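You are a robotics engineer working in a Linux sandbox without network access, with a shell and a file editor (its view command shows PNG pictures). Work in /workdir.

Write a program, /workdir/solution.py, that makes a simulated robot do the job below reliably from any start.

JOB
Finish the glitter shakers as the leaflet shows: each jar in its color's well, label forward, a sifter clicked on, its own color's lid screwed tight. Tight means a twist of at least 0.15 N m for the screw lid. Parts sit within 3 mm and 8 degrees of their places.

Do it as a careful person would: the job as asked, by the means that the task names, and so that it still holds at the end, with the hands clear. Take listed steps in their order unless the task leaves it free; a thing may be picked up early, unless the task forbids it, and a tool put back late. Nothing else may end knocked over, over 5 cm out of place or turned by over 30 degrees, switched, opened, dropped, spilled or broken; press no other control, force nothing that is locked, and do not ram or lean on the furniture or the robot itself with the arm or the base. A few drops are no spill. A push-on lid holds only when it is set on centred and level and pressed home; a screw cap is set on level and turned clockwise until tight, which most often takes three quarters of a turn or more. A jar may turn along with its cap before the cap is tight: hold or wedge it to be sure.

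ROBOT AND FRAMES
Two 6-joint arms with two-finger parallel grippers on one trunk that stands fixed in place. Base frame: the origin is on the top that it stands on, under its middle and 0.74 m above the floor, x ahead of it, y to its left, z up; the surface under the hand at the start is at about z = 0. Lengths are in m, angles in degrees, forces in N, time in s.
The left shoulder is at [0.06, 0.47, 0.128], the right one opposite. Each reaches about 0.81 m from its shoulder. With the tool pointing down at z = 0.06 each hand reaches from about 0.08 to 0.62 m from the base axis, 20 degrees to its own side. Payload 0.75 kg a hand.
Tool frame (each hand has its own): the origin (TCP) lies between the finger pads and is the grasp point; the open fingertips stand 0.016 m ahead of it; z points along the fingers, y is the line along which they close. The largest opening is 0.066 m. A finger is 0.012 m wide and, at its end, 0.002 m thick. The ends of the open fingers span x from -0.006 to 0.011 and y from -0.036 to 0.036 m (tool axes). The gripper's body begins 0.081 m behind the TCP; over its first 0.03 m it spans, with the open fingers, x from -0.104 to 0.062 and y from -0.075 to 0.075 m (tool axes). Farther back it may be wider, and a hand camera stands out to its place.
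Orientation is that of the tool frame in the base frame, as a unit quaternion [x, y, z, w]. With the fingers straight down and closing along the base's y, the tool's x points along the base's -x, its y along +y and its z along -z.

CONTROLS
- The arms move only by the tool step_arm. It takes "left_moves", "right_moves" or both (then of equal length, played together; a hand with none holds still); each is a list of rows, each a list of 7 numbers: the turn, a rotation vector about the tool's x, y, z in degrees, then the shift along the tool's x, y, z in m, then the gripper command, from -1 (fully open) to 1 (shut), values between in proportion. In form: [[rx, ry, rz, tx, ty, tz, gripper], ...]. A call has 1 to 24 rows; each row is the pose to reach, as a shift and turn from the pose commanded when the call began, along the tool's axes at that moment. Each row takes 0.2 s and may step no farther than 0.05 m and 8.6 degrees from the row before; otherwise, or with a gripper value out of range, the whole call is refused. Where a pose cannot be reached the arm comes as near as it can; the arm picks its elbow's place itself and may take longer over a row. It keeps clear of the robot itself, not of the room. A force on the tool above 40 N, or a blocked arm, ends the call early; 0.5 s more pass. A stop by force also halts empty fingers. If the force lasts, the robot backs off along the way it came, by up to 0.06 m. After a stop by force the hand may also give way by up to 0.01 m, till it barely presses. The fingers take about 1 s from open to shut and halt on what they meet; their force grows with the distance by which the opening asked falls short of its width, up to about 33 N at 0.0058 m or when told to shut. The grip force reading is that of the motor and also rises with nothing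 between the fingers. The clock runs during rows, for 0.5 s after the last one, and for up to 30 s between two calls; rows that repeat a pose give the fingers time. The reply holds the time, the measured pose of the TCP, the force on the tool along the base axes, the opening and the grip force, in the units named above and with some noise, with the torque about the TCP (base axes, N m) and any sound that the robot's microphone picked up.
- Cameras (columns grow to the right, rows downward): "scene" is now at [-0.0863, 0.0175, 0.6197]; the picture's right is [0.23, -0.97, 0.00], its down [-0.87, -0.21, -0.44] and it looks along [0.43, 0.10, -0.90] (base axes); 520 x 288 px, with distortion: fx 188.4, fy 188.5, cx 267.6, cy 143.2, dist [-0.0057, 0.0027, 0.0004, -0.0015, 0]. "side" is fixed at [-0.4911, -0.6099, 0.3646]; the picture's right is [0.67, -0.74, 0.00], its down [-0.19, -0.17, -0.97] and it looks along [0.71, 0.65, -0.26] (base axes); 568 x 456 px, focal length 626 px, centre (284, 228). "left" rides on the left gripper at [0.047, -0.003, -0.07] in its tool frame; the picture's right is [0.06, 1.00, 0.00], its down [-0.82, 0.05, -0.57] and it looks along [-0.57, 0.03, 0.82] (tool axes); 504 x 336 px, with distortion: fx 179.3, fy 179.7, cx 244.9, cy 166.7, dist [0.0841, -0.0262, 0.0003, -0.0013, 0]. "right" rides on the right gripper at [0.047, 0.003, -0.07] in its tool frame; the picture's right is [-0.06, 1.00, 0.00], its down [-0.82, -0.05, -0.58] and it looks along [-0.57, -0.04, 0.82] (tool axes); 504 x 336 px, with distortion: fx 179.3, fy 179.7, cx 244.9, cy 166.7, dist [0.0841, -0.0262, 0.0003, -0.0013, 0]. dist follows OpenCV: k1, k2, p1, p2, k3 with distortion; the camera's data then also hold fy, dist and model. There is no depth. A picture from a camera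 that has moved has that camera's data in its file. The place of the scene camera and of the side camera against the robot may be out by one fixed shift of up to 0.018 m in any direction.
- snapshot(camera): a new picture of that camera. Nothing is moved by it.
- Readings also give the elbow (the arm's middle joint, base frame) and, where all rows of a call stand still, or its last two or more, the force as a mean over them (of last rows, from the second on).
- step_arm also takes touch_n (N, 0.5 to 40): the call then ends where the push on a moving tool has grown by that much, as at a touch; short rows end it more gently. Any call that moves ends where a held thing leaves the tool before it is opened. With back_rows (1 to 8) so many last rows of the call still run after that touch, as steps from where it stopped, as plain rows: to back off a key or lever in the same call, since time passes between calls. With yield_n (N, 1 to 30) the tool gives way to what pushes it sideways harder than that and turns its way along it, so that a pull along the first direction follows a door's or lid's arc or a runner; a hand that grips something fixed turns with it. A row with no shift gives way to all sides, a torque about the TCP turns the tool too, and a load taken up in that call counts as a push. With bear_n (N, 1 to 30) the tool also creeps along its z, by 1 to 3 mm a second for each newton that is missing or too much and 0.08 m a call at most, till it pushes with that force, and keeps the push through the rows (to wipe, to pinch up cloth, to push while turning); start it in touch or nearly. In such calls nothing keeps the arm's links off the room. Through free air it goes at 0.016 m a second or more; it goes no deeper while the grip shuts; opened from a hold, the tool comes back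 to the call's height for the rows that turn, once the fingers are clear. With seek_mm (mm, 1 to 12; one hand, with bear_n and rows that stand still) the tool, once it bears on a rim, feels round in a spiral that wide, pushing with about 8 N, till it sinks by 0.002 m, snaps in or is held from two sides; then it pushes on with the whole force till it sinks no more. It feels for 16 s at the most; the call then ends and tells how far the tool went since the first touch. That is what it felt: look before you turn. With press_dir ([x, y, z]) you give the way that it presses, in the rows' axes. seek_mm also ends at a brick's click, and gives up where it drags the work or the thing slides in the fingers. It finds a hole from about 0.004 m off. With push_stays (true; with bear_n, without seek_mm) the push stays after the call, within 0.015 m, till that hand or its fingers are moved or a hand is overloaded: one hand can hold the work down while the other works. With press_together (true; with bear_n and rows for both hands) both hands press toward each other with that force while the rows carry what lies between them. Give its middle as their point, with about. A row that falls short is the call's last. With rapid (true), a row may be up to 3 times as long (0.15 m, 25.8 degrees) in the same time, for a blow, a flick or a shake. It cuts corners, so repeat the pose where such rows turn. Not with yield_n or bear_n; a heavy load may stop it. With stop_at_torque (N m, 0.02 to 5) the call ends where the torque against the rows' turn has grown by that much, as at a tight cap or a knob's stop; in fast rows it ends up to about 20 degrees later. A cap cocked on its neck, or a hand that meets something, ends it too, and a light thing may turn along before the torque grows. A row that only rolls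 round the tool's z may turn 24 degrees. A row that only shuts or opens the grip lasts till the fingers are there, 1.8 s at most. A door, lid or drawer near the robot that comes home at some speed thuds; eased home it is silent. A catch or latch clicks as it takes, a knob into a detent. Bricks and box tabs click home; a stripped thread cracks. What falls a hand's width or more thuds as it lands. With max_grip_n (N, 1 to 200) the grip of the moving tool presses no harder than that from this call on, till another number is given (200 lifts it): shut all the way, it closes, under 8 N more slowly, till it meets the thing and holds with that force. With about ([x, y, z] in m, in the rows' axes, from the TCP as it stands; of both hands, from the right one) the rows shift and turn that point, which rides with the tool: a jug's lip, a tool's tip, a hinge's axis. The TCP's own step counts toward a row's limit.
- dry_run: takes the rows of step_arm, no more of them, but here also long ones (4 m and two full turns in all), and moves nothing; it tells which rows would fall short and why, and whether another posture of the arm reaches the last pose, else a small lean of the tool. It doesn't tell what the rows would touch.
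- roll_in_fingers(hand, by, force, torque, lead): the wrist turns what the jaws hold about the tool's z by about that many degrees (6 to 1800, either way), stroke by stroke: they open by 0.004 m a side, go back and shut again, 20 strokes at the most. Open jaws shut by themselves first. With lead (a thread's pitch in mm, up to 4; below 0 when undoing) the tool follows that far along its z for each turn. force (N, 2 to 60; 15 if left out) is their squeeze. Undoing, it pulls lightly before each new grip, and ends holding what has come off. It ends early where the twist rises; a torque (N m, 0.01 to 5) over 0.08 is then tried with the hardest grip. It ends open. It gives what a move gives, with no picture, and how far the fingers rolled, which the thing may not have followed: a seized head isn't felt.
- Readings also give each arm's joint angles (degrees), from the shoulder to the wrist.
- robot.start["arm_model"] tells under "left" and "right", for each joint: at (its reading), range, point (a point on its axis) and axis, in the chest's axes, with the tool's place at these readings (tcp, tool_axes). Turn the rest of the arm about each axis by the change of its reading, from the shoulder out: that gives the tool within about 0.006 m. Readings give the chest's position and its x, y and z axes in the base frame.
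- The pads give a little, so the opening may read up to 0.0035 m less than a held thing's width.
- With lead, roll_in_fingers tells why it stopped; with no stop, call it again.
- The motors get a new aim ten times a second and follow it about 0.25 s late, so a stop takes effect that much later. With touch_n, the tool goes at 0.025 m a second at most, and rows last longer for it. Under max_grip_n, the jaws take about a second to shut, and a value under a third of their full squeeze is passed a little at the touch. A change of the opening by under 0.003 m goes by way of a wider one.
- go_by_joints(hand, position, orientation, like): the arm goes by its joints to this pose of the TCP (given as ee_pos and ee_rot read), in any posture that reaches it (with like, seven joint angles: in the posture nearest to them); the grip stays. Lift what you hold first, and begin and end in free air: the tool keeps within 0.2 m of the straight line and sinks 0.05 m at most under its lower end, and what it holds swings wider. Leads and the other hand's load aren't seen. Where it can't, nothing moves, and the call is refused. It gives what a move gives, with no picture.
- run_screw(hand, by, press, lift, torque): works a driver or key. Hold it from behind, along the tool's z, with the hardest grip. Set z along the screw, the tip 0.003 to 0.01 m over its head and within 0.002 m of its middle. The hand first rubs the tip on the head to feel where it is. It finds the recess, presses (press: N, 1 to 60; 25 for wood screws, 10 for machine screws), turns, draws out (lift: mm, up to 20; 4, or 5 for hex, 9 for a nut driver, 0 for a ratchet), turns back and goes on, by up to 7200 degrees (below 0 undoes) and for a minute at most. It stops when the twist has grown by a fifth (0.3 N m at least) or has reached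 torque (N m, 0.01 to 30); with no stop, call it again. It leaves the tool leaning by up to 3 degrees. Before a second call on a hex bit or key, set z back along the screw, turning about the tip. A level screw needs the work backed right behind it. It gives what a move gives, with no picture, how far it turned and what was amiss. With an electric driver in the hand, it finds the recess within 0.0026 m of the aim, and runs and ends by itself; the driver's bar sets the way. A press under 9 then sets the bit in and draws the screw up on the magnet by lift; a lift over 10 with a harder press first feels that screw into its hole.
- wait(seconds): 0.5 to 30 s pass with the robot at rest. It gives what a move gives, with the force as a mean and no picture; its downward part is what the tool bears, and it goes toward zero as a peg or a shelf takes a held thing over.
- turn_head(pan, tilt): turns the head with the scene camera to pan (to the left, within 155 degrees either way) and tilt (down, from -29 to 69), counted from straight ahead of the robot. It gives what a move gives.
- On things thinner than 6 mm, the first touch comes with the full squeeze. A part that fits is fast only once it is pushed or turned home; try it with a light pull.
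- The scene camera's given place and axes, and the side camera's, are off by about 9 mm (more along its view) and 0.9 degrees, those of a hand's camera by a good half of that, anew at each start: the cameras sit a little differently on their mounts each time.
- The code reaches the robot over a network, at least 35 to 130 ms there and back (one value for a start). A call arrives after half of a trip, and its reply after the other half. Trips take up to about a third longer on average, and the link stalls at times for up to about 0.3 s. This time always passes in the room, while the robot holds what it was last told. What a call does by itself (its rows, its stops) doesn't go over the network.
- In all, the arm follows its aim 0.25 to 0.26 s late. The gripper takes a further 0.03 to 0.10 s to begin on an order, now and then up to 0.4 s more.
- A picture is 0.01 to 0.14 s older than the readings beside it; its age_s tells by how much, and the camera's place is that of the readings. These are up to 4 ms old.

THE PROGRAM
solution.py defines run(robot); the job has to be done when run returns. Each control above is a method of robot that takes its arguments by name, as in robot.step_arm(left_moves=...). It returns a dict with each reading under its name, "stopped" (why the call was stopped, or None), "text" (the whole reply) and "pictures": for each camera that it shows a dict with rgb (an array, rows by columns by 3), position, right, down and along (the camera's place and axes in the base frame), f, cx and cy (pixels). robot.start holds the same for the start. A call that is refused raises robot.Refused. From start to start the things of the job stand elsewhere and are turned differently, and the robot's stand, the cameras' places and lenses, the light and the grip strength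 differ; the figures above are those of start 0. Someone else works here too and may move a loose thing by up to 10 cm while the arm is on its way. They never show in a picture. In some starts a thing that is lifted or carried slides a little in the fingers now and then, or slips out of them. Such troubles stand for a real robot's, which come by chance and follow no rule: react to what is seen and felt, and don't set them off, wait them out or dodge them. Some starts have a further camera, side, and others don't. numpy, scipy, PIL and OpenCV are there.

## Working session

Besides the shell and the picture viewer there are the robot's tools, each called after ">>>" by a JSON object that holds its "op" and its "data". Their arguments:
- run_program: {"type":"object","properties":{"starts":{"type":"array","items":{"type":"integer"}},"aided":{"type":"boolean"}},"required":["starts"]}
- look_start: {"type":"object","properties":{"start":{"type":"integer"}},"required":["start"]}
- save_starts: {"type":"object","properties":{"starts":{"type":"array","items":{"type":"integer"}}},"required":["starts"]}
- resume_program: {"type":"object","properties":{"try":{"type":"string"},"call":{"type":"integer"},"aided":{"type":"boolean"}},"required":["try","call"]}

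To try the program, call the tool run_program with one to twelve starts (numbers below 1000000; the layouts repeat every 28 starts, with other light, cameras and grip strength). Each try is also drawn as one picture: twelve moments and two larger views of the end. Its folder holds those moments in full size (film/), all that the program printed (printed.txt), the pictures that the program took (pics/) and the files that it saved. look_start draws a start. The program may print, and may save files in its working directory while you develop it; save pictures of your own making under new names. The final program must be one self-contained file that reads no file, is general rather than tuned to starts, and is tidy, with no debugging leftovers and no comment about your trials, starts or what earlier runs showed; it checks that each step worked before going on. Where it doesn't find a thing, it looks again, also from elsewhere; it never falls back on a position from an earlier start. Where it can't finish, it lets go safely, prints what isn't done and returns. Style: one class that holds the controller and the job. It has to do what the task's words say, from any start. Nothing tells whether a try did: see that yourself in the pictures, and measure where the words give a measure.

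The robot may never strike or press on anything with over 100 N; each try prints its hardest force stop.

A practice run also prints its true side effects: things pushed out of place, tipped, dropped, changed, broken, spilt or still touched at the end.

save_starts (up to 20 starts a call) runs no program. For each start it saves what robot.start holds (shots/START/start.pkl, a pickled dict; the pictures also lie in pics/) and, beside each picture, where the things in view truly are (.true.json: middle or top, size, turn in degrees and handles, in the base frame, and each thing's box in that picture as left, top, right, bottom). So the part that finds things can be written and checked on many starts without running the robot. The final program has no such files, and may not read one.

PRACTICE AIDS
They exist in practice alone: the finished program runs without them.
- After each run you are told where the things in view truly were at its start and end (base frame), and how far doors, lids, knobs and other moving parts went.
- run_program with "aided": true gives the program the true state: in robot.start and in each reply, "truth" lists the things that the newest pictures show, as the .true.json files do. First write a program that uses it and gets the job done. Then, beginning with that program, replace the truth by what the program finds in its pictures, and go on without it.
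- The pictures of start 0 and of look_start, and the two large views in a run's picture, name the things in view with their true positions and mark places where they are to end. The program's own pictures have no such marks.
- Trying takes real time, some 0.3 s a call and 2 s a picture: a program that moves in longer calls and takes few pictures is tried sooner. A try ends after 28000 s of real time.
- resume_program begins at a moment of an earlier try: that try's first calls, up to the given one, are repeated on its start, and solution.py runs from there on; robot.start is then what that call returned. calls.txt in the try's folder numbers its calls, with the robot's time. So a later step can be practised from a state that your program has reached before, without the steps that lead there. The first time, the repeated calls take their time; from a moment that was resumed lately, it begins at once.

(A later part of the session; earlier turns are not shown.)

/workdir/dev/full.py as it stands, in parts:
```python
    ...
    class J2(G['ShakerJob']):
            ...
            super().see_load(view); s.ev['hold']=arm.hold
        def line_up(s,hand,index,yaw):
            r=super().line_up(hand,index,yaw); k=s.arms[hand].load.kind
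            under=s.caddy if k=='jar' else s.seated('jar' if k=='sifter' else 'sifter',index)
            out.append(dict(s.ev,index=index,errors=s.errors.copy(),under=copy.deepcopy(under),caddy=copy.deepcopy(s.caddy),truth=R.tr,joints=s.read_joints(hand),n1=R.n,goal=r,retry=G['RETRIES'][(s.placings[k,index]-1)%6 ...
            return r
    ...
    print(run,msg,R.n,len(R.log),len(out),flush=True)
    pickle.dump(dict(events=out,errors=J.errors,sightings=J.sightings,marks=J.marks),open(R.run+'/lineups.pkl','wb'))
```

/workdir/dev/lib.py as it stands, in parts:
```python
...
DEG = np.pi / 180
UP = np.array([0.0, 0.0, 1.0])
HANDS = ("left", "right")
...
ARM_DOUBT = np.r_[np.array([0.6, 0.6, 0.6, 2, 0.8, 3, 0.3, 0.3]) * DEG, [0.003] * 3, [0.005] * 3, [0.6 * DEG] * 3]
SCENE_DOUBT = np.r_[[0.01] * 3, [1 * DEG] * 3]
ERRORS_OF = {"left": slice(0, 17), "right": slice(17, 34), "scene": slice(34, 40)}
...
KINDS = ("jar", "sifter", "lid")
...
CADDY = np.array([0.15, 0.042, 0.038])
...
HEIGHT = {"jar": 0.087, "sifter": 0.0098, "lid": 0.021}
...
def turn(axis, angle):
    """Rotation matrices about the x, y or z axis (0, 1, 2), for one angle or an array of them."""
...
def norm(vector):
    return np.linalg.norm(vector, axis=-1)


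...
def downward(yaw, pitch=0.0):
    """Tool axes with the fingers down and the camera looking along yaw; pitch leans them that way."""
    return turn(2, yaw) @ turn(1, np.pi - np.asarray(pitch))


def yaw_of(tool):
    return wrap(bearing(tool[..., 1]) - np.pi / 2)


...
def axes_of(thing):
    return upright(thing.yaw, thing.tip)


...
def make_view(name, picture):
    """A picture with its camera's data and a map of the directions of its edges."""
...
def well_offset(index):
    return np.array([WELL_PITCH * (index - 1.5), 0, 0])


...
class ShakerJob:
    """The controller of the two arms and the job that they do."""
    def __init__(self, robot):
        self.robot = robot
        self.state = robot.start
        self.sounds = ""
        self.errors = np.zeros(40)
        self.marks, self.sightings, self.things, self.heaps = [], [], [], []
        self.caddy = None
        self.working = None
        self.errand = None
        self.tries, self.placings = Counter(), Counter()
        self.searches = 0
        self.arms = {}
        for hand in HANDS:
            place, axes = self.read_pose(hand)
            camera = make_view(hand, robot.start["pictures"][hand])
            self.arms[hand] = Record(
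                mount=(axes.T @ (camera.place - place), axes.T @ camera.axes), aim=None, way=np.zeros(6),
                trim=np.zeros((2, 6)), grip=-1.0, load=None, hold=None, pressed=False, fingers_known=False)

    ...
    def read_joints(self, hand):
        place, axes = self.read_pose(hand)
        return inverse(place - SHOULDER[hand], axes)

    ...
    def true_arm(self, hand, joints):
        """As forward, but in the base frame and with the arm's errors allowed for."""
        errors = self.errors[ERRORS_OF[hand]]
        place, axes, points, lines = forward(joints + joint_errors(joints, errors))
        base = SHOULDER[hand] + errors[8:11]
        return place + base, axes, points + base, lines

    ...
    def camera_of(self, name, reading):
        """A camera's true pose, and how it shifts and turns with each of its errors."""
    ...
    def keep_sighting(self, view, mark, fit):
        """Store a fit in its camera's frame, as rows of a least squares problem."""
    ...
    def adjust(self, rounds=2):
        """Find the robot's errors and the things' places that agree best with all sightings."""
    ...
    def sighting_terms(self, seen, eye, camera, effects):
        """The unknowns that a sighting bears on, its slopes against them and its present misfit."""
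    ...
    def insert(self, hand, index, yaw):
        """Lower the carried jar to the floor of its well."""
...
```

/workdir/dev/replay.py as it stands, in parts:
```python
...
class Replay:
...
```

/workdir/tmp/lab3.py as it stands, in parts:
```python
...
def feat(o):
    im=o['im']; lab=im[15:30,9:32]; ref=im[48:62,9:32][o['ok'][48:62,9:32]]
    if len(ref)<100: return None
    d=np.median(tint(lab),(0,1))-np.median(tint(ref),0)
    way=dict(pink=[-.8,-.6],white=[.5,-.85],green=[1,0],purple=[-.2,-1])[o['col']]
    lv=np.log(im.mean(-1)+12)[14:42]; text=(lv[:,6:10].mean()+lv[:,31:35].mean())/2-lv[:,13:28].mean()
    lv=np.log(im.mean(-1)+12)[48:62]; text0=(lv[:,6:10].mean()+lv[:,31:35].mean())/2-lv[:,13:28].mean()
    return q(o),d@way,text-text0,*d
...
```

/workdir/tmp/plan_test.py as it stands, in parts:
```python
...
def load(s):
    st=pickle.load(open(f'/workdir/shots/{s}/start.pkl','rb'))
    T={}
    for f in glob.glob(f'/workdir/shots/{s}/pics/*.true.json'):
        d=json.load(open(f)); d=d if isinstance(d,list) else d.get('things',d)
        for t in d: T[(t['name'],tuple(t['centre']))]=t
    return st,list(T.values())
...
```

```bash
cd /workdir && export OMP_NUM_THREADS=1 && cat > dev/ana.py <<'E'
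import sys,glob; sys.path.insert(0,'/workdir/dev')
exec(open('/workdir/dev/lib.py').read())
from replay import *
np.set_printoptions(precision=1, suppress=True, linewidth=220,sign=' ',floatmode='fixed')
TN = {'jar': 'glitter jar', 'sifter': 'sifter', 'lid': 'screw lid', 'caddy': 'shaker caddy'}
def true(T,kind,p):
    t=min([t for t in T if t['name']==TN[kind]],key=lambda t:norm((np.array(t['centre'])-p)*[1,1,.3]),default=None)
    return t
def job(errors):
    J=ShakerJob.__new__(ShakerJob); J.errors=errors; return J
def events(pat='011_*'):
    for f in sorted(glob.glob(f'/workdir/runs/{pat}/lineups.pkl')):
        for e in pickle.load(open(f,'rb'))['events']: yield e
if __name__=='__main__':
  rows=[]
  for e in events():
    k=e['kind']; J=job(e['errors']); p0,a0=J.true_arm(e['hand'],e['reading'])[:2]; p1,a1=J.true_arm(e['hand'],e['joints'])[:2]
    mid=e['hold'][0]+e['hold'][1][:,2]*HEIGHT[k]/2; m0,m1=p0+a0@mid,p1+a1@mid
    u=e['under']; um=u.place+UP*(CADDY[2] if k=='jar' else HEIGHT[u.kind])/2
    t0,t1,tu=true(e['truth0'],k,m0),true(e['truth'],k,m1),true(e['truth'],u.kind,um)
    if not(t0 and t1 and tu): continue
    uc=np.array(tu['centre'])
    if k=='jar': uc=uc+turn(2,tu['yaw']*DEG)@well_offset(e['index']); um=um+axes_of(u)@well_offset(e['index'])
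    F=downward(yaw_of(a1)); f=lambda v:v@F*[1e3,1e3,-1e3]
    A,B0,B1=f(uc-um),f(t0['centre']-m0),f(t1['centre']-m1); ctl=f(m1-um)-e['retry']*1e3
    rows.append((e['run'],e['hand'],k,A,B0,B1,ctl))
    print(e['run'][9:],e['n'],e['hand'][0],k[:3],'yaw%5.0f'%(yaw_of(a1)/DEG),'target',A,'vision',B0-A,'motion',B1-B0,'ctl',ctl[:2],'tot',(B1-A)[:2],'load',(e['hold'][0]-e['hold0'][0])*1e3)
  for k in KINDS:
    r=[x for x in rows if x[2]==k]; A,B0,B1,C=(np.array([x[i] for x in r]) for i in (3,4,5,6))
    for nm,v in (('vision',B0-A),('motion',B1-B0),('ctl',C),('tot',B1-A)): print(k,nm,'mean',v.mean(0),'sd',v.std(0))
E
python3 dev/ana.py | grep -v " jar " | awk 'NR<=60 || /mean/'; python3 dev/ana.py | grep "^jar"
```

```text
100 165 r sif yaw   75 target [-0.3  4.3  0.2] vision [-0.1 -0.1  0.7] motion [-0.8 -1.3 -0.1] ctl [-0.3  0.7] tot [-0.9 -1.4] load [ 0.2  0.5 -0.3]
100 212 l sif yaw  -60 target [ 3.3 -3.9  0.7] vision [ 0.6  1.8 -0.3] motion [ 0.8 -0.3  0.7] ctl [-0.2  0.4] tot [ 1.4  1.5] load [-2.0  0.9 -0.2]
100 263 l sif yaw  -44 target [ 6.6 -3.3  0.5] vision [-0.3  0.7  0.0] motion [ 1.6 -0.8  0.8] ctl [ 0.1  0.0] tot [ 1.3 -0.0] load [-2.0  0.9  1.2]
100 313 l sif yaw  -60 target [ 4.9 -4.3  0.2] vision [-0.6  0.9 -0.2] motion [ 1.1 -0.2  0.4] ctl [ 0.4 -0.1] tot [ 0.5  0.6] load [-1.5  0.9  1.1]
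100 341 l lid yaw  -60 target [ 3.2 -3.5  0.4] vision [-0.3  0.8 -1.2] motion [ 1.1 -0.3  0.2] ctl [ 0.0  0.1] tot [ 0.8  0.4] load [-0.5  0.8 -1.1]
100 393 r lid yaw   75 target [-1.1  4.5 -0.1] vision [ 0.6  0.3 -0.2] motion [-1.4 -1.0 -0.5] ctl [-0.4 -0.0] tot [-0.8 -0.7] load [ 0.4  0.5 -1.4]
100 466 l lid yaw  -45 target [ 6.1 -3.4 -0.1] vision [-0.3  0.1 -0.7] motion [ 1.2  0.2  0.5] ctl [-0.3  0.4] tot [ 1.0  0.3] load [-1.3  1.0 -0.7]
100 545 l lid yaw  -60 target [ 4.5 -3.9  0.2] vision [-0.3  0.5 -1.0] motion [ 0.8 -0.7  0.1] ctl [-0.1 -0.7] tot [ 0.6 -0.2] load [-0.8  0.8  0.6]
102 170 l sif yaw  -75 target [-1.4  0.4  1.0] vision [ 0.5 -0.2  1.0] motion [ 0.3  1.5  0.2] ctl [-0.0 -0.1] tot [ 0.7  1.3] load [-0.9  0.4  1.5]
102 216 l sif yaw  -61 target [-1.8 -1.2  0.6] vision [ 0.7  0.5  0.3] motion [ 0.7  1.1  0.1] ctl [-0.1  0.2] tot [ 1.3  1.6] load [-2.9  0.4  1.7]
102 275 l sif yaw  -60 target [-2.2 -0.3  0.7] vision [ 1.5  0.5  1.0] motion [ 0.6  0.7  0.5] ctl [-0.4 -0.2] tot [ 2.1  1.1] load [-1.7  0.3  1.6]
102 326 l sif yaw  -45 target [-1.8 -1.8  0.3] vision [ 0.7  0.3  0.3] motion [-0.6  1.0 -0.1] ctl [-0.2  0.1] tot [ 0.2  1.3] load [-1.4  0.4  1.3]
102 352 l lid yaw  -60 target [-2.5  0.4  0.6] vision [ 0.7 -0.3 -0.2] motion [ 0.6  1.3  0.8] ctl [ 0.5 -0.0] tot [ 1.3  1.0] load [-1.2  0.3 -0.9]
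102 426 l lid yaw  -45 target [-1.8 -0.4  0.4] vision [-0.2 -0.8 -1.2] motion [-0.4  1.2 -0.2] ctl [-0.1  0.3] tot [-0.6  0.4] load [-1.0  0.3 -0.2]
102 506 l lid yaw  -60 target [-2.0  0.2  0.6] vision [ 0.3 -0.5 -0.9] motion [ 0.4  1.3  0.8] ctl [ 0.2 -0.3] tot [ 0.7  0.8] load [-1.5  0.3  0.5]
102 587 l lid yaw  -75 target [-1.6  1.5  0.5] vision [ 0.6 -0.5  0.4] motion [ 0.3  0.7  0.1] ctl [ 0.1  0.1] tot [ 0.9  0.2] load [-1.8  0.2  0.7]
103 178 l sif yaw  -60 target [ 1.8 -0.2  0.6] vision [ 0.9  0.6  0.9] motion [-1.1  1.7 -0.7] ctl [ 0.1 -0.1] tot [-0.3  2.4] load [ 0.2 -0.7  0.9]
103 200 r sif yaw   75 target [-1.5  1.1  0.0] vision [-0.1 -0.9  1.2] motion [ 0.2 -0.0  0.1] ctl [-0.4 -0.1] tot [ 0.1 -0.9] load [-1.4  0.1  0.8]
103 225 r sif yaw   75 target [-2.2  1.2  0.9] vision [-0.9 -0.8 -0.7] motion [ 0.9 -0.7  0.5] ctl [ 0.5 -0.7] tot [-0.0 -1.5] load [-0.9  0.1  0.4]
103 273 l sif yaw  -75 target [ 2.0 -0.4  0.2] vision [ 0.3  1.0  0.8] motion [-0.9  0.8 -1.2] ctl [ 0.1  0.1] tot [-0.6  1.8] load [ 0.8 -0.8 -0.7]
103 293 l lid yaw  -75 target [ 2.3 -0.0  0.1] vision [-0.2 -0.3 -0.4] motion [-0.5  1.4 -0.0] ctl [-0.6 -0.4] tot [-0.6  1.1] load [ 0.4 -0.5 -2.2]
103 346 l lid yaw  -75 target [ 2.2 -0.2  0.5] vision [-0.3 -0.2 -0.6] motion [-0.9  1.6  0.3] ctl [-0.3  0.3] tot [-1.2  1.4] load [ 1.4 -0.2  0.4]
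103 399 r lid yaw   75 target [-2.1  0.7  0.3] vision [-0.1 -0.4 -0.4] motion [ 0.4 -0.9  0.1] ctl [-0.8 -0.6] tot [ 0.3 -1.3] load [-1.1  0.3 -0.5]
103 478 l lid yaw  -60 target [ 1.0  1.1 -0.0] vision [-0.1 -0.9 -0.1] motion [-0.6  1.8 -0.9] ctl [ 0.2 -0.1] tot [-0.7  0.9] load [ 0.2 -0.5 -1.0]
104 176 l sif yaw  -76 target [-2.8  2.4 -0.1] vision [ 1.4  0.7  1.7] motion [ 1.0 -1.9 -0.2] ctl [-1.2  0.5] tot [ 2.4 -1.2] load [-1.6  0.6  0.8]
104 300 l sif yaw  -90 target [-1.6  2.7  1.0] vision [ 0.1  0.8  0.6] motion [ 1.6 -1.9 -0.7] ctl [ 0.4  0.1] tot [ 1.6 -1.1] load [-0.7  0.7  1.1]
109 247 r sif yaw   45 target [ 0.7  0.1  0.2] vision [-0.4 -0.6 -0.1] motion [-0.9 -0.9  0.7] ctl [-0.1  0.1] tot [-1.3 -1.5] load [ 1.0  0.9 -0.0]
109 271 r sif yaw   60 target [ 1.3 -1.0  0.3] vision [-0.4  0.9  0.5] motion [-1.5 -1.4 -0.7] ctl [ 0.5  0.2] tot [-1.9 -0.6] load [ 0.0  0.8 -1.0]
109 333 r sif yaw   60 target [-0.1 -1.7  0.3] vision [-0.0 -0.0 -1.0] motion [-1.6  0.1  0.5] ctl [ 0.3 -0.5] tot [-1.6  0.1] load [ 1.0  1.0 -0.9]
109 382 l sif yaw  -60 target [-1.5 -0.2  0.5] vision [ 0.5  0.2 -0.5] motion [ 0.2  0.8  0.8] ctl [-0.3  0.4] tot [ 0.7  1.0] load [-1.7  0.6 -0.3]
109 414 r lid yaw   45 target [-0.4 -0.4  0.3] vision [-0.5  0.2 -0.7] motion [-0.2 -0.3 -0.3] ctl [-0.1 -0.5] tot [-0.7 -0.2] load [ 1.5  0.8 -0.5]
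109 467 r lid yaw   60 target [-0.4 -0.8  0.1] vision [ 0.2  0.3 -0.7] motion [-1.0 -0.9 -0.3] ctl [ 0.3 -0.3] tot [-0.8 -0.6] load [ 0.5  0.9 -1.1]
109 505 r lid yaw   60 target [-0.9 -0.4  0.3] vision [ 0.4  0.6  0.2] motion [-1.3 -1.0 -0.8] ctl [-0.5  0.0] tot [-0.8 -0.4] load [ 1.6  0.7 -1.0]
109 541 r lid yaw   60 target [-0.6 -0.3  0.1] vision [-0.1  0.3 -1.1] motion [-0.8 -0.9  0.9] ctl [-0.5  0.2] tot [-0.9 -0.6] load [-0.4  0.7 -0.1]
109 580 r lid yaw   60 target [-0.8 -0.5 -0.0] vision [-0.4  0.3 -1.1] motion [-1.0 -1.6 -0.0] ctl [ 0.0  0.9] tot [-1.4 -1.3] load [ 0.4  0.8 -0.8]
109 635 l lid yaw  -60 target [-1.0  0.9 -0.1] vision [-0.7 -0.6  0.3] motion [ 1.2  0.7 -3.2] ctl [-0.5 -0.0] tot [ 0.5  0.0] load [-1.5  0.5 -1.5]
109 690 r lid yaw   60 target [-0.7 -0.8  0.3] vision [-0.2  0.9 -1.0] motion [-1.2 -1.1  0.3] ctl [ 0.3 -0.4] tot [-1.5 -0.2] load [ 2.0  1.0 -1.8]
109 743 r lid yaw   60 target [-0.9 -0.1  0.2] vision [-0.1 -0.3 -0.9] motion [-1.3 -0.7 -0.4] ctl [-0.2 -0.3] tot [-1.4 -1.1] load [ 1.2  0.9  0.0]
111 256 l sif yaw  -45 target [-6.0 -2.2  0.6] vision [ 0.7  0.5  0.4] motion [ 0.7  0.3  0.2] ctl [-1.4 -0.8] tot [ 1.4  0.8] load [-1.9  0.9  1.1]
111 287 r sif yaw   60 target [ 5.8 -2.8  0.2] vision [-0.6  0.1  0.3] motion [-1.2  1.2 -0.5] ctl [ 0.0 -0.2] tot [-1.8  1.2] load [ 1.6  0.7  0.0]
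111 311 r sif yaw  150 target [ 3.0  4.3  0.6] vision [ 0.8 -0.9  1.5] motion [-1.0 -1.2 -0.1] ctl [ 0.1 -0.1] tot [-0.2 -2.1] load [ 2.2  0.7  0.5]
111 347 r sif yaw  150 target [ 3.1  4.8  0.5] vision [ 1.2 -1.0  0.8] motion [-1.1 -1.7  0.3] ctl [ 0.7 -0.1] tot [ 0.1 -2.6] load [ 1.1  0.8  0.3]
111 412 l sif yaw  -45 target [-5.2 -2.0  0.7] vision [ 0.2  0.0  0.2] motion [ 1.9  0.3 -0.2] ctl [ 0.1  0.4] tot [ 2.0  0.3] load [-2.0  0.9  0.2]
111 443 r sif yaw  150 target [ 3.0  4.6  0.6] vision [ 1.2 -1.2  0.6] motion [-1.5 -0.8  0.3] ctl [-0.5  0.2] tot [-0.3 -2.0] load [-0.2  0.5  0.6]
111 485 r sif yaw  150 target [ 2.9  4.5  0.5] vision [ 0.9 -1.6  1.3] motion [-0.7 -1.1  0.0] ctl [ 0.3  0.0] tot [ 0.2 -2.7] load [ 0.7  0.6  1.2]
111 539 r sif yaw  150 target [ 3.1  3.7  0.5] vision [ 0.5 -0.5  1.0] motion [-0.5 -1.9 -0.2] ctl [-0.0  0.4] tot [ 0.0 -2.4] load [ 0.8  0.7  0.4]
111 565 r lid yaw  150 target [ 2.9  3.4  0.6] vision [ 0.2 -0.7 -0.5] motion [-0.2 -1.3  0.4] ctl [-0.1 -0.3] tot [-0.0 -1.9] load [ 0.3  0.7 -0.4]
111 604 r lid yaw  150 target [ 3.0  3.6  0.8] vision [ 0.7  0.0 -0.1] motion [-1.7 -2.0  0.1] ctl [ 0.0  0.2] tot [-1.0 -2.0] load [ 1.0  0.3 -0.4]
86 315 l sif yaw -135 target [-5.4 -0.1  0.9] vision [ 1.5 -0.5 -0.6] motion [ 2.3  1.8  0.3] ctl [ 0.4  0.1] tot [ 3.8  1.3] load [-1.4 -0.1  0.8]
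86 358 l sif yaw -135 target [-5.2  0.1  1.2] vision [ 1.3 -0.2 -0.2] motion [ 1.6  1.0  0.3] ctl [ 0.0  0.5] tot [ 2.8  0.9] load [-1.0 -0.0  5.7]
86 405 l sif yaw -180 target [-1.7  2.6 -0.5] vision [-1.7  0.5 -0.5] motion [ 3.0  0.3  0.2] ctl [-0.3 -0.7] tot [ 1.3  0.7] load [-0.2 -0.1 -1.0]
86 438 r sif yaw   60 target [ 5.1  0.9  0.1] vision [-0.6  1.0  1.3] motion [-0.2 -0.7 -0.7] ctl [-0.1  0.2] tot [-0.8  0.3] load [ 0.6  0.5 -0.3]
86 460 r sif yaw  135 target [-0.1  5.7  0.7] vision [ 0.3 -0.5  0.6] motion [ 0.9 -0.9  0.1] ctl [ 0.2 -0.1] tot [ 1.2 -1.4] load [-0.7  0.6  0.3]
86 501 r sif yaw  135 target [-0.3  5.7  0.6] vision [ 0.8 -0.5  1.0] motion [ 0.8 -1.8 -0.7] ctl [ 0.5  0.2] tot [ 1.6 -2.3] load [-0.0  0.7  0.7]
87 214 r sif yaw   60 target [ 1.3 -4.3  0.3] vision [-0.8 -0.4  0.5] motion [-0.8  0.2 -0.5] ctl [-0.2 -1.0] tot [-1.6 -0.2] load [-0.0  0.3  0.3]
87 247 l sif yaw  -45 target [-4.6 -0.5  0.6] vision [ 0.1  1.0 -0.1] motion [ 1.0 -1.0 -0.4] ctl [ 0.4  0.0] tot [ 1.1 -0.0] load [-0.3  0.8  0.2]
87 290 l sif yaw  -60 target [-4.8  1.8  0.2] vision [ 0.7 -0.3  0.2] motion [ 0.1 -0.8  0.0] ctl [-0.3  0.2] tot [ 0.8 -1.1] load [-0.9  0.7  1.1]
87 343 l sif yaw  -60 target [-5.2  1.3  0.2] vision [ 0.6  0.7 -0.3] motion [ 0.7 -1.4  0.2] ctl [ 0.1  0.3] tot [ 1.3 -0.7] load [-0.4  0.8 -0.2]
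87 366 l lid yaw  -45 target [-4.8 -0.1  0.2] vision [-0.1  0.3 -0.6] motion [ 1.4 -0.6 -0.2] ctl [ 0.1  0.3] tot [ 1.4 -0.3] load [ 0.9  0.7 -0.6]
87 418 l lid yaw  -60 target [-5.4  1.6  0.1] vision [ 0.8 -0.2 -0.8] motion [ 0.8 -0.4 -0.0] ctl [-0.2  0.2] tot [ 1.6 -0.6] load [-0.2  0.8 -1.0]
jar vision mean [ 0.3  0.2 -0.2] sd [ 0.8  0.9  0.6]
jar motion mean [ 0.1 -0.4 -0.0] sd [ 1.2  1.4  0.5]
jar ctl mean [ 0.1 -0.1 68.5] sd [ 0.6  0.6  1.3]
jar tot mean [ 0.4 -0.2 -0.3] sd [ 1.3  1.2  0.6]
sifter vision mean [ 0.3  0.1  0.6] sd [ 0.7  0.7  0.7]
sifter motion mean [ 0.0 -0.4 -0.0] sd [ 1.2  1.0  0.5]
sifter ctl mean [-0.0  0.0 54.5] sd [ 0.4  0.3  1.5]
sifter tot mean [ 0.4 -0.2  0.5] sd [ 1.3  1.3  0.7]
lid vision mean [ 0.1  0.0 -0.5] sd [ 0.5  0.5  0.5]
lid motion mean [-0.1 -0.5 -0.1] sd [ 0.9  1.1  0.8]
lid ctl mean [-0.1  0.0 21.5] sd [ 0.4  0.4  1.1]
lid tot mean [ 0.0 -0.5 -0.5] sd [ 0.9  1.0  0.7]
jar vision mean [ 0.3  0.2 -0.2] sd [ 0.8  0.9  0.6]
jar motion mean [ 0.1 -0.4 -0.0] sd [ 1.2  1.4  0.5]
jar ctl mean [ 0.1 -0.1 68.5] sd [ 0.6  0.6  1.3]
jar tot mean [ 0.4 -0.2 -0.3] sd [ 1.3  1.2  0.6]
```

```bash
cd /workdir && export OMP_NUM_THREADS=1 && python3 - <<'E'
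s=open('dev/full.py').read()
s=s.replace("""        def line_up(s,hand""","""        def keep_sighting(s,view,mark,fit):
            super().keep_sighting(view,mark,fit); x=s.sightings[-1]; x.info=view.info; x.kind=next((t.kind for t in s.things if t.mark==mark),None)
        def picture(s,name):
            v=super().picture(name); a=s.arms.get(name); v.info=a and dict(n=R.n,way=a.way.copy(),aim=a.aim,load=a.load and a.load.kind,force=s.state[name+'_wrist_force'],torque=s.state[name+'_torque']); return v
        def command(s,hand,*a,**k):
            try: return super().command(hand,*a,**k)
            finally:
                A=s.arms[hand]; steps.append(dict(n=R.n,hand=hand,way=A.way.copy(),aim=A.aim,joints=s.read_joints(hand),load=A.load and A.load.kind,hold=A.hold,truth=R.tr))
        def line_up(s,hand""").replace("out=[]","out=[]; steps=[]").replace("events=out,","events=out,steps=steps,")
open('dev/full.py','w').write(s)
E
time (python3 dev/full.py 011_start{86,103} & python3 dev/full.py 011_start{102,111}; wait)
```

```text
Traceback (most recent call last):
  File "/workdir/dev/full.py", line 39, in <module>
    try: J.work(); msg='ok'
         ~~~~~~^^
  File "<string>", line 1824, in work
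  File "<string>", line 1088, in survey
  File "<string>", line 1070, in glide
  File "<string>", line 1062, in drive
  File "<string>", line 1035, in relax
  File "<string>", line 1010, in send
TypeError: J2.command() got multiple values for argument 'hand'
Traceback (most recent call last):
  File "/workdir/dev/full.py", line 39, in <module>
    try: J.work(); msg='ok'
         ~~~~~~^^
  File "<string>", line 1824, in work
  File "<string>", line 1088, in survey
  File "<string>", line 1070, in glide
  File "<string>", line 1062, in drive
  File "<string>", line 1035, in relax
  File "<string>", line 1010, in send
TypeError: J2.command() got multiple values for argument 'hand'

real	0m0.878s
user	0m1.449s
sys	0m0.176s
```

```bash
cd /workdir && export OMP_NUM_THREADS=1 && sed -i 's/def command(s,hand,\*a,\*\*k)/def command(s,hand,\/,*a,**k)/' dev/full.py && time (python3 dev/full.py 011_start{86,103} & python3 dev/full.py 011_start{102,111}; wait)
```

```text
011_start102 ok 622 642 12
011_start86 end 511 511 11
011_start111 end 610 610 14
011_start103 ok 513 531 12
real	1m39.006s
user	3m4.202s
sys	0m0.797s
```

```bash
cd /workdir && export OMP_NUM_THREADS=1 && cat > dev/ba3.py <<'E'
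exec(open('/workdir/dev/ana.py').read().split("if __name__")[0])
np.set_printoptions(precision=2)
def load(run):
    D=pickle.load(open(f'/workdir/runs/{run}/lineups.pkl','rb')); J=job(D['errors']); J.marks=D['marks']; J.sightings=D['sightings']; J.things=[]
    J.arms={h:Record(mount=[e['mount'] for e in D['events'] if e['hand']==h][0]) for h in {e['hand'] for e in D['events']}}
    R=Replay(run)
    for h in HANDS:
        if h not in J.arms:
            p=np.array(R.start[h+'_ee_pos']); a=Rotation.from_quat(R.start[h+'_ee_rot']).as_matrix(); c=make_view(h,R.start['pictures'][h]); J.arms[h]=Record(mount=(a.T@(c.place-p),a.T@c.axes))
    J.adjust(3); J.D=D
    J.terms=[J.sighting_terms(s,*J.camera_of(s.name,s.reading)) for s in J.sightings]
    return J
def fit(J,feat,sig):
    """feat(s)-> matrix 17 x K of extra error terms for an arm"""
    K=len(sig); N=40+4*len(J.marks)
    doubt=np.concatenate([ARM_DOUBT, ARM_DOUBT, SCENE_DOUBT]+[m.doubt for m in J.marks]+[sig,sig]); off=np.concatenate([J.errors]+[m.value-m.guess for m in J.marks]+[np.zeros(2*K)])
    T=[]
    for s,(c,S,m) in zip(J.sightings,J.terms):
        if s.name!='scene' and s.mark is not None and K:
            c=np.r_[c,N+K*HANDS.index(s.name)+np.arange(K)]; S=np.c_[S,S[:,:17]@feat(s)]
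        T.append((c,S,m))
    x=np.zeros(len(doubt))
    for it in range(5):
        M=np.diag(1/doubt**2); p=-off/doubt**2; chi=[]
        for c,S,m in T:
            r=m+S@x[c]; w=1/(1+r@r/25); chi.append(r@r); M[np.ix_(c,c)]+=w*S.T@S; p[c]-=w*S.T@m
        x=np.linalg.solve(M,p)
    chi=np.array(chi); sd=np.sqrt(np.diag(np.linalg.inv(M)))
    return (25*np.log(1+chi/25)).sum()+(((x+off)/doubt)**2).sum(),x[N:].reshape(2,-1),sd[N:].reshape(2,-1),chi,x
def joints(f): return lambda s:np.vstack([np.diag(f(s)),np.zeros((11,6))])
MID=np.array([0,-10,95,0,90,0])*DEG
if __name__=='__main__':
  for run in sys.argv[1:]:
    J=load(run); c0=fit(J,None,[]); print(run,len(J.sightings),'cost %.0f'%c0[0],'median chi',np.median(c0[3]))
    for nm,f,sg in (('backlash',joints(lambda s:s.info['way']),[.3*DEG]*6),('gain',joints(lambda s:(s.reading-MID)),[2*DEG]*6),
                    ('sin',lambda s:np.c_[joints(lambda s:np.sin(s.reading))(s),joints(lambda s:np.cos(s.reading))(s)],[1*DEG]*12),
                    ('lagerr',joints(lambda s:np.zeros(6) if s.info['aim'] is None else s.info['aim']-s.reading),[.5]*6),
                    ('load',joints(lambda s:np.ones(6)*(s.info['load']=='jar')),[.3*DEG]*6)):
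        c=fit(J,f,sg); u=DEG if nm!='lagerr' else 1; print('  ',nm,'%.0f'%c[0],c[1][0]/u,c[1][1]/u,'sd',c[2][0][:6]/u)
E
python3 dev/ba3.py 011_start{86,102,103,111}
```

```text
011_start86 306 cost 1061 median chi 1.597931201261034
   backlash 1054 [ 0.00 -0.02 -0.01 -0.02 -0.00 -0.00] [-0.01 -0.01  0.01 -0.01  0.00 -0.01] sd [ 0.01  0.01  0.01  0.01  0.02  0.03]
   gain 1049 [-0.06  0.07  0.26  0.26  0.63 -0.01] [ 0.13  0.20 -0.03 -0.27 -0.36  0.00] sd [ 0.07  0.17  0.11  1.70  0.26  0.02]
   sin 1046 [-0.03  0.01 -0.17  0.13  0.23 -0.00 -0.05  0.09 -0.21  0.06 -0.47 -0.05] [ 0.19  0.14  0.02 -0.11 -0.58  0.01 -0.02 -0.25  0.03  0.24  0.22  0.02] sd [ 0.12  0.23  0.19  0.96  0.56  0.03]
   lagerr 1055 [-0.03 -0.03 -0.03 -0.12 -0.02 -0.01] [-0.01 -0.02  0.01 -0.01 -0.04 -0.08] sd [ 0.06  0.02  0.04  0.11  0.06  0.09]
   load 1057 [-0.01  0.04  0.00  0.02 -0.03 -0.04] [ 0.02  0.09 -0.01 -0.07 -0.03  0.02] sd [ 0.07  0.11  0.18  0.07  0.12  0.11]
011_start102 231 cost 748 median chi 1.8053831076417601
   backlash 738 [-0.01  0.00 -0.03 -0.02 -0.03 -0.02] [ 0.02 -0.01 -0.02 -0.00 -0.03 -0.01] sd [ 0.02  0.02  0.02  0.02  0.02  0.03]
   gain 734 [-0.01 -0.29  0.03 -2.00  0.43 -0.02] [ 0.02 -0.00  0.18  0.80  0.11  0.01] sd [ 0.07  0.17  0.10  1.62  0.25  0.02]
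   sin 726 [ 0.11 -0.22 -0.53 -0.68  1.29 -0.02 -0.13  0.43 -0.08 -0.17 -0.22  0.01] [ 0.07  0.02 -0.00  0.33  0.16  0.01  0.05  0.07 -0.18 -0.35 -0.05  0.03] sd [ 0.13  0.23  0.23  0.94  0.62  0.03]
   lagerr 742 [-0.15  0.00  0.01 -0.02  0.05 -0.10] [-0.00 -0.03 -0.02  0.09 -0.03 -0.04] sd [ 0.08  0.03  0.04  0.15  0.10  0.18]
   load 743 [-0.00  0.20 -0.18  0.00  0.14  0.02] [ 0.00  0.00  0.00  0.00  0.00  0.00] sd [ 0.11  0.12  0.18  0.11  0.15  0.15]
011_start103 211 cost 618 median chi 1.508798845332068
   backlash 614 [-0.01 -0.01 -0.01  0.02 -0.01 -0.01] [ 0.01  0.01 -0.01  0.03 -0.02  0.00] sd [ 0.02  0.03  0.02  0.02  0.02  0.03]
   gain 610 [-0.00  0.05  0.19  0.22 -0.02 -0.00] [ 0.05 -0.10  0.08 -0.45  0.24 -0.00] sd [ 0.07  0.14  0.10  1.66  0.23  0.02]
   sin 602 [ 0.00 -0.23 -0.06  0.04  0.84 -0.01 -0.01 -0.21 -0.15 -0.18  0.22  0.04] [ 0.14 -0.09 -0.20 -0.28 -0.02 -0.01  0.08  0.38 -0.04 -0.84 -0.20  0.04] sd [ 0.12  0.22  0.19  0.95  0.59  0.03]
   lagerr 611 [-0.05  0.00 -0.00 -0.33  0.00 -0.08] [ 0.15  0.05  0.04  0.31  0.02  0.12] sd [ 0.10  0.04  0.03  0.23  0.06  0.15]
   load 615 [-0.07 -0.01  0.10  0.11 -0.17  0.02] [ 0.00  0.00  0.00  0.00  0.00  0.00] sd [ 0.15  0.12  0.18  0.20  0.17  0.20]
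011_start111 285 cost 851 median chi 1.6262479875866853
   backlash 843 [ 0.00  0.00  0.05  0.01  0.06 -0.03] [-0.01 -0.00  0.00 -0.01 -0.00 -0.00] sd [ 0.02  0.02  0.02  0.02  0.03  0.03]
   gain 835 [-0.09 -0.03  0.30  0.43  0.72 -0.04] [-0.03 -0.16 -0.03  0.21 -0.28 -0.00] sd [ 0.07  0.19  0.11  0.81  0.27  0.02]
   sin 816 [-0.07 -0.25 -0.52  0.23  1.49 -0.06 -0.04 -0.07 -0.11  0.62 -0.33 -0.02] [ 0.10 -0.27  0.15  0.25 -0.47 -0.01  0.16 -0.23  0.04 -0.19  0.20  0.00] sd [ 0.14  0.22  0.21  0.66  0.63  0.04]
   lagerr 847 [ 0.02 -0.01  0.04 -0.10  0.08  0.09] [ 0.03  0.00  0.00  0.02 -0.04  0.04] sd [ 0.09  0.03  0.04  0.15  0.08  0.14]
   load 834 [ 0.11  0.16  0.01 -0.10 -0.18  0.13] [ 0.02  0.13 -0.05  0.06 -0.15 -0.09] sd [ 0.10  0.12  0.18  0.12  0.14  0.14]
```

```bash
cd /workdir && export OMP_NUM_THREADS=1 && cat > dev/t1.py <<'E'
exec(open('/workdir/dev/ana.py').read().split("if __name__")[0])
for run,ns in (('011_start86',(315,405)),('011_start111',(347,))):
    D=pickle.load(open(f'/workdir/runs/{run}/lineups.pkl','rb')); R=Replay(run)
    for e in D['events']:
        if e['n'] not in ns: continue
        J=job(e['errors']); k=e['kind']; mid=e['hold'][0]+e['hold'][1][:,2]*HEIGHT[k]/2
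        print(run,e['n'],e['errors'][ERRORS_OF[e['hand']]][:8]/DEG,e['errors'][ERRORS_OF[e['hand']]][8:14]*1e3,e['errors'][ERRORS_OF[e['hand']]][14:]/DEG)
        print('snap',e['reading']/DEG,json.load(open(e['file'][:-4]+'.json')).get('age_s'), 'truth' in R.log[e['n']-1][2])
        for s in D['steps']:
            if e['n']-8<=s['n']<=e['n1']+4 and s['load']:
                p,a=J.true_arm(s['hand'],s['joints'])[:2]; m=p+a@mid; t=true(s['truth'],k,m)
                print(s['n'],R.log[s['n']-1][0],s['joints']/DEG,s['way'],m*1e3,t and (t['centre']-m)*1e3,t and (t['yaw'],t['tilt']))
E
python3 dev/t1.py; grep -B6 -A3 "^#318" runs/011_start86/out.txt
```

```text
011_start86 315 [ 0.3  0.1  0.1  0.3 -0.1  0.4 -0.1  0.1] [-0.5  2.8  3.2  3.3  4.5 -2.5] [-0.1 -0.0  0.3]
snap [-79.2  49.9  24.5  -0.5 105.3  56.3] 0.111 True
313 step_arm [-57.1  18.8 103.9  -0.4  57.7  -6.9] [ 0.0 -1.0 -1.0  0.0  1.0  0.0] [ 278.2  137.1   18.7] [-1.2 -2.1  0.3] (-36.0, 0)
314 step_arm [-79.6  50.5  23.6  -0.1 106.0  56.0] [-1.0  1.0 -1.0  1.0  1.0  1.0] [165.5 -73.1 142.7] [-0.5 -1.9  1.3] (-121.0, 0)
316 step_arm [-76.2  41.0  46.3  -0.2  92.8  59.1] [ 1.0 -1.0  1.0 -1.0 -1.0  1.0] [193.6 -49.8 116.9] [-0.6 -2.2  1.1] (-121.0, 0)
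317 go_by_joints [-76.6  41.0  47.6  -0.3  91.0  58.6] [-1.0 -1.0  1.0 -1.0 -1.0 -1.0] [189.5 -52.7 110.5] [-0.5 -2.3  0.5] (-121.0, 0)
318 go_by_joints [-76.2  41.0  48.1  -0.6  90.8  58.5] [ 1.0 -1.0  1.0 -1.0 -1.0 -1.0] [192.2 -51.0 107.4] [-0.2 -2.0  0.6] (-120.0, 0)
319 go_by_joints [-76.4  40.5  50.3  -0.1  88.6  58.2] [-1.0 -1.0  1.0  1.0 -1.0 -1.0] [192.3 -51.1 101.0] [-0.3 -2.9  1.0] (-120.0, 0)
320 go_by_joints [-76.4  40.6  50.1  -0.2  88.5  58.3] [-1.0  1.0  1.0 -1.0 -1.0 -1.0] [192.2 -52.3 101.3] [-0.2 -1.7  0.7] (-120.0, 1)
321 go_by_joints [-76.3  40.5  50.3  -0.6  88.3  58.5] [-1.0  1.0  1.0 -1.0 -1.0 -1.0] [192.0 -52.3 101.0] [-0.0 -1.7  1.0] (-120.0, 1)
322 go_by_joints [-76.4  40.2  50.9  -0.2  87.7  58.3] [-1.0  1.0  1.0  1.0 -1.0 -1.0] [192.1 -52.5 100.4] [-0.1 -2.5  1.6] (-120.0, 1)
011_start86 405 [ 0.3  0.1  0.1  0.3 -0.1  0.4 -0.1  0.1] [-0.4  2.7  3.2  3.3  4.3 -2.5] [-0.1 -0.0  0.3]
snap [-72.1  44.3  35.5  -0.6 100.0 107.8] 0.103 True
403 step_arm [-60.7  17.2 106.7  -0.5  55.7  -0.9] [ 0.0 -1.0 -1.0  0.0  1.0  0.0] [ 252.3  132.2   18.9] [-1.3 -2.2 -0.9] (-30.0, 0)
404 step_arm [-72.4  44.0  36.3  -0.3  99.7 107.5] [-1.0  1.0 -1.0  1.0  1.0  1.0] [231.1 -47.5 142.4] [-1.1 -3.5 -0.4] (-151.0, 0)
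406 step_arm [-69.3  47.1  35.3  -0.2  97.9 110.5] [ 1.0  1.0 -1.0  1.0 -1.0  1.0] [262.7 -46.3 117.1] [-0.7 -3.7 -0.1] (-151.0, 1)
407 go_by_joints [-69.5  47.9  36.7  -0.1  96.0 110.7] [-1.0  1.0  1.0  1.0 -1.0  1.0] [262.3 -49.0 102.0] [-1.3 -4.0  0.0] (-151.0, 1)
408 go_by_joints [-69.5  47.0  37.8  -0.2  95.3 110.9] [-1.0 -1.0  1.0 -1.0 -1.0  1.0] [261.4 -49.1 105.1] [-0.4 -3.9 -1.1] (-151.0, 0)
409 go_by_joints [-69.6  46.9  37.3  -0.3  95.6 110.4] [-1.0 -1.0 -1.0 -1.0  1.0 -1.0] [260.9 -49.8 108.8] [-0.9 -4.2 -0.8] (-151.0, 0)
410 go_by_joints [-69.5  47.1  36.8  -0.4  95.8 110.1] [ 1.0  1.0 -1.0 -1.0  1.0 -1.0] [261.5 -50.3 109.8] [-0.5 -3.7 -0.8] (-151.0, 0)
411 go_by_joints [-69.5  47.6  37.5  -0.4  95.5 110.2] [ 1.0  1.0  1.0 -1.0  1.0 -1.0] [261.4 -48.7 100.8] [-0.4 -3.3 -0.8] (-151.0, 1)
412 go_by_joints [-69.5  47.2  38.1  -0.4  94.5 110.2] [ 1.0 -1.0  1.0 -1.0 -1.0 -1.0] [262.1 -50.3 101.4] [-1.1 -3.7 -0.4] (-151.0, 0)
413 go_by_joints [-69.4  46.6  39.3  -0.5  93.6 110.3] [ 1.0 -1.0  1.0 -1.0 -1.0 -1.0] [261.9 -50.1 100.9] [-0.9 -3.9 -0.9] (-151.0, 0)
414 go_by_joints [-69.6  46.4  40.2  -0.3  92.9 110.2] [-1.0 -1.0  1.0  1.0 -1.0 -1.0] [261.3 -50.2  98.5] [-0.3 -3.8 -0.5] (-151.0, 0)
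415 go_by_joints [-69.6  46.4  41.0  -0.2  92.2 110.2] [ 1.0  1.0  1.0  1.0 -1.0 -1.0] [261.1 -50.2  94.6] [-1.1 -3.8 -0.6] (-151.0, 0)
011_start111 347 [ 1.0  0.4 -0.6 -1.0 -1.3 -1.6 -0.0  0.1] [-0.8  0.6  3.0 -2.2  0.0  1.2] [-0.3  0.2 -0.3]
snap [ 64.2  49.7  25.4   1.0 106.2 -82.6] 0.04 True
345 step_arm [  80.5    4.3  125.6    1.3   51.5    4.9] [ 0.0 -1.0 -1.0  0.0  1.0  0.0] [ 103.5 -163.0   18.9] [-1.5 -1.0  1.1] (-45.0, 0)
346 step_arm [ 64.3  48.0  28.6   0.8 104.5 -82.6] [-1.0  1.0 -1.0 -1.0  1.0 -1.0] [ 296.8   32.4  141.5] [ 2.2 -3.4  1.5] (26.0, 1)
348 step_arm [ 60.9  46.7  35.8   1.2  98.7 -86.2] [-1.0 -1.0  1.0  1.0 -1.0 -1.0] [ 325.9   20.0  117.5] [ 1.1 -3.0  1.5] (26.0, 1)
349 go_by_joints [ 61.8  46.2  38.6   0.9  96.3 -86.0] [ 1.0 -1.0  1.0 -1.0 -1.0 -1.0] [ 319.0   24.0  107.2] [ 2.0 -3.0  1.8] (27.0, 1)
350 go_by_joints [ 61.3  46.2  38.3   0.8  96.6 -86.0] [-1.0  1.0 -1.0 -1.0  1.0 -1.0] [ 323.5   21.5  109.0] [ 1.5 -3.5  1.0] (27.0, 1)
351 go_by_joints [ 61.7  46.3  38.4   1.2  96.5 -86.1] [ 1.0  1.0 -1.0  1.0  1.0 -1.0] [ 319.2   23.9  107.6] [ 1.8 -2.9  1.4] (27.0, 1)
352 go_by_joints [ 61.7  46.7  37.8   1.0  97.2 -86.0] [ 1.0  1.0 -1.0 -1.0  1.0 -1.0] [ 318.8   22.8  106.9] [ 1.2 -2.8  1.1] (27.0, 1)
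353 go_by_joints [ 61.7  46.8  37.6   0.7  97.3 -86.0] [-1.0 -1.0  1.0 -1.0 -1.0 -1.0] [ 320.3   22.5  107.4] [ 1.7 -3.5  1.6] (27.0, 0)
354 go_by_joints [ 61.6  45.8  40.7   0.8  94.7 -86.0] [-1.0 -1.0  1.0  1.0 -1.0 -1.0] [ 320.9   22.0  100.6] [ 1.1 -3.0  1.4] (27.0, 1)
355 go_by_joints [ 61.4  45.7  40.9   1.1  94.4 -85.9] [ 1.0  1.0  1.0  1.0 -1.0 -1.0] [ 321.1   22.5  100.1] [ 0.9 -2.5  1.9] (27.0, 0)
356 go_by_joints [ 61.5  45.4  41.6   1.1  93.8 -85.9] [ 1.0  1.0  1.0  1.0 -1.0 -1.0] [ 321.0   22.6   99.5] [ 1.0 -2.6  2.5] (27.0, 1)
357 go_by_joints [ 61.4  45.1  42.3   1.2  93.2 -85.9] [ 1.0  1.0  1.0  1.0 -1.0 -1.0] [ 321.1   22.8   99.5] [ 0.9 -2.8  2.5] (27.0, 1)
#301 448s   locate sif True 0.88 [-0.07  0.27  0.5 ] z -0.1
#305 451s   lower [12.25  1.  ] off [0.19 0.8  1.58] Fz 1.1 
#312 457s   shut True 33.9 gf 33
#313 458s DELIVER 0
#315 462s   load  [-1.39 -0.09  0.81]
#315 462s   locate jarpi True 0.75 [ 1.6   0.06 -0.56] z 9.6
#318 465s   TRUE sifter left off [4.24 1.41] gap 6 tilt 0 yaw  load [-1.39 -0.09  0.81]
#319 466s   lower [-3.] off [ 0.5   0.11 -0.51] Fz 4.0 
#320 467s   lower [-6.] off [-0.42  0.9  -0.22] Fz 12.4 
#321 467s   lower [-9.] off [-0.42  0.75 -0.42] Fz 13.9 
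```

```bash
cd /workdir && export OMP_NUM_THREADS=1 && cat > dev/t2.py <<'E'
exec(open('/workdir/dev/ana.py').read().split("if __name__")[0])
np.set_printoptions(precision=2)
from collections import defaultdict
out=defaultdict(list)
for run in sorted(glob.glob('/workdir/runs/011_*')):
    R=Replay(run.split('/')[-1]); M={}
    for h in HANDS:
        p=np.array(R.start[h+'_ee_pos']); a=Rotation.from_quat(R.start[h+'_ee_rot']).as_matrix(); c=R.start['pictures'][h]; M[h]=a.T@(np.array(c['position'])-p)
    for n in range(1,len(R.log)):
        (n0,k0,r0),(n1,k1,r1)=R.log[n-1],R.log[n]
        if isinstance(r0,str) or isinstance(r1,str) or n0 not in('step_arm','go_by_joints'): continue
        h=k0.get('hand') or [x for x in HANDS if x+'_moves' in k0][0]
        p=np.array(r0[h+'_ee_pos']); a=Rotation.from_quat(r0[h+'_ee_rot']).as_matrix()
        if n1=='snapshot' and k1['camera']==h:
            c=json.load(open(R.files[n][:-4]+'.json')); d=np.array(c['position'])-p-a@M[h]; out[n0+'>snap'].append(norm(d)*1e3)
        elif n1=='wait': out[n0+'>wait'].append(norm(np.array(r1[h+'_ee_pos'])-p)*1e3)
        elif n1=='step_arm' and h+'_moves' in k1 and not np.any(np.array(k1[h+'_moves'])[:,:6]): out[n0+'>gap'+('open' if k1[h+'_moves'][0][6]<.9 else 'shut')].append(norm(np.array(r1[h+'_ee_pos'])-p)*1e3)
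for k,v in out.items(): print(k,len(v),np.percentile(v,[10,50,75,90,99]))
print(R.log[-1][2]['text']); print([ (l[0],l[2].get('time')) for l in R.log[340:360]])
E
python3 dev/t2.py
```

```text
step_arm>snap 1037 [ 0.54  1.38  1.92  2.46  3.23]
go_by_joints>gapshut 263 [ 0.10  0.32  0.57  0.91  2.23]
go_by_joints>gapopen 268 [ 0.10  0.30  0.54  0.84  1.85]
step_arm>gapopen 106 [ 0.62  1.14  1.71  2.19  3.74]
go_by_joints>wait 32 [ 0.10  0.30  0.51  0.61  3.45]
step_arm>wait 7 [ 0.28  0.76  1.84  2.72  3.08]
step_arm>gapshut 3 [ 0.40  1.10  1.59  1.88  2.05]
time: 1050.0
left_ee_pos: [0.1498, 0.7474, 0.2498]
left_ee_rot: [-0.562, 0.826, 0.017, -0.022]
left_wrist_force: [0.2, 0.9, 0.5]
left_torque: [-0.02, 0.0, 0.02]
left_finger_gap: 0.0518
left_grip_force: 0.1
left_joint angles: [-70.0, -12.1, 0.0, 99.2, -3.1, 93.8, -1.7]
left_elbow: [0.058, 0.4649, 0.4341]
right_ee_pos: [0.1707, -0.7536, 0.2499]
right_ee_rot: [0.6, 0.799, 0.008, 0.037]
right_wrist_force: [0.6, -2.2, 1.3]
right_torque: [-0.11, -0.04, 0.01]
right_finger_gap: 0.0518
right_grip_force: 0.1
right_joint angles: [-70.7, -12.4, 0.0, 99.4, 3.1, 90.0, 3.1]
right_elbow: [0.058, -0.4641, 0.434]
right joints allow a turn about the tool's z of: [170.0, -170.0]
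chest position: [0.0, 0.0, 0.128]
chest axes: [[1.0, 0.0, 0.0], [0.0, 1.0, 0.0], [0.0, 0.0, 1.0]]
head pan, tilt: [0.0, 61.9]
[('go_by_joints', 462.4), ('go_by_joints', 463.2), ('go_by_joints', 463.9), ('go_by_joints', 464.7), ('step_arm', 465.9), ('step_arm', 466.6), ('step_arm', 469.2), ('snapshot', None), ('step_arm', 470.6), ('go_by_joints', 471.3), ('go_by_joints', 472.1), ('go_by_joints', 472.9), ('go_by_joints', 473.7), ('go_by_joints', 474.4), ('go_by_joints', 475.2), ('go_by_joints', 476.0), ('step_arm', 476.9), ('step_arm', 478.1), ('step_arm', 479.2), ('step_arm', 484.6)]
```

```bash
cd /workdir && grep -A22 "^#189\|^#18[5-9].*TAKE" runs/011_start104/out.txt | cut -c1-260 | head -60; echo; sed -n 1,2p runs/011_start110/out.txt | cut -c1-400;  grep -B10 -A8 "^#124.*TROUBLE" runs/011_start110/out.txt | cut -c1-260
```

```text
#56 95s survey [True, True] cad(333,-32) tra(369,-334) tra(377,259) lea(622,-47) jarpu(98,-12) jarpi(467,9) jarwh(434,93) jargr(450,232) lidpi(340,-282) sif(261,-288) lidgr(316,-371) sif(213,43) sif(432,-154) lidwh(63,-312) sif(213,-520) lidpu(92,-205) heaps 6
#56 95s LABEL jarpi [ 0.04  0.   -1.15 -2.03]
#109 174s   lower [ -7. -20. -30.] off [  0.53  -0.58 -27.73] Fz 10.6 
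#112 177s TAKE jarpi left for 0 gap 58 h 54.0 pitch 18 [465.74   8.7    0.52]
#115 182s   locate jarpi True 0.80 [ 1.2   0.39 -1.04] z -0.5
#118 184s   lower [21.  1.] off [-0.51  0.05  0.45] Fz 1.1 
#120 187s   shut True 39.9 gf 33
#121 188s DELIVER 0
#121 188s STAND jarpi [195. 135.   0.]
#123 192s   load UNSEEN [0. 0. 0.]
#124 193s   lower [10. -2.] off [-15.01  -0.55  18.15] Fz 18.3 
Trying again, as something is in the way of the jar.
#124 193s TROUBLE something is in the way of the jar
#134 211s   locate cad True 0.85 [-0.16 -0.26  0.  ] z 0.0
#134 211s   locate tra True 0.95 [ 0.18  0.25 -0.09] z 0.0
#134 211s   stock 4 jargr(453,233) lidpi(340,-282) sif(261,-288) lidgr(317,-371) sif(213,44) sif(432,-154) lidwh(63,-312) sif(213,-520) lidpu(92,-205)
#134 211s DELIVER 0
#134 211s STAND jarpi [195. 135.   0.]
#136 216s   load UNSEEN [0. 0. 0.]
#137 217s   lower [10. -2.] off [-13.29   1.02  18.54] Fz 17.5 
Trying again, as something is in the way of the jar.
```

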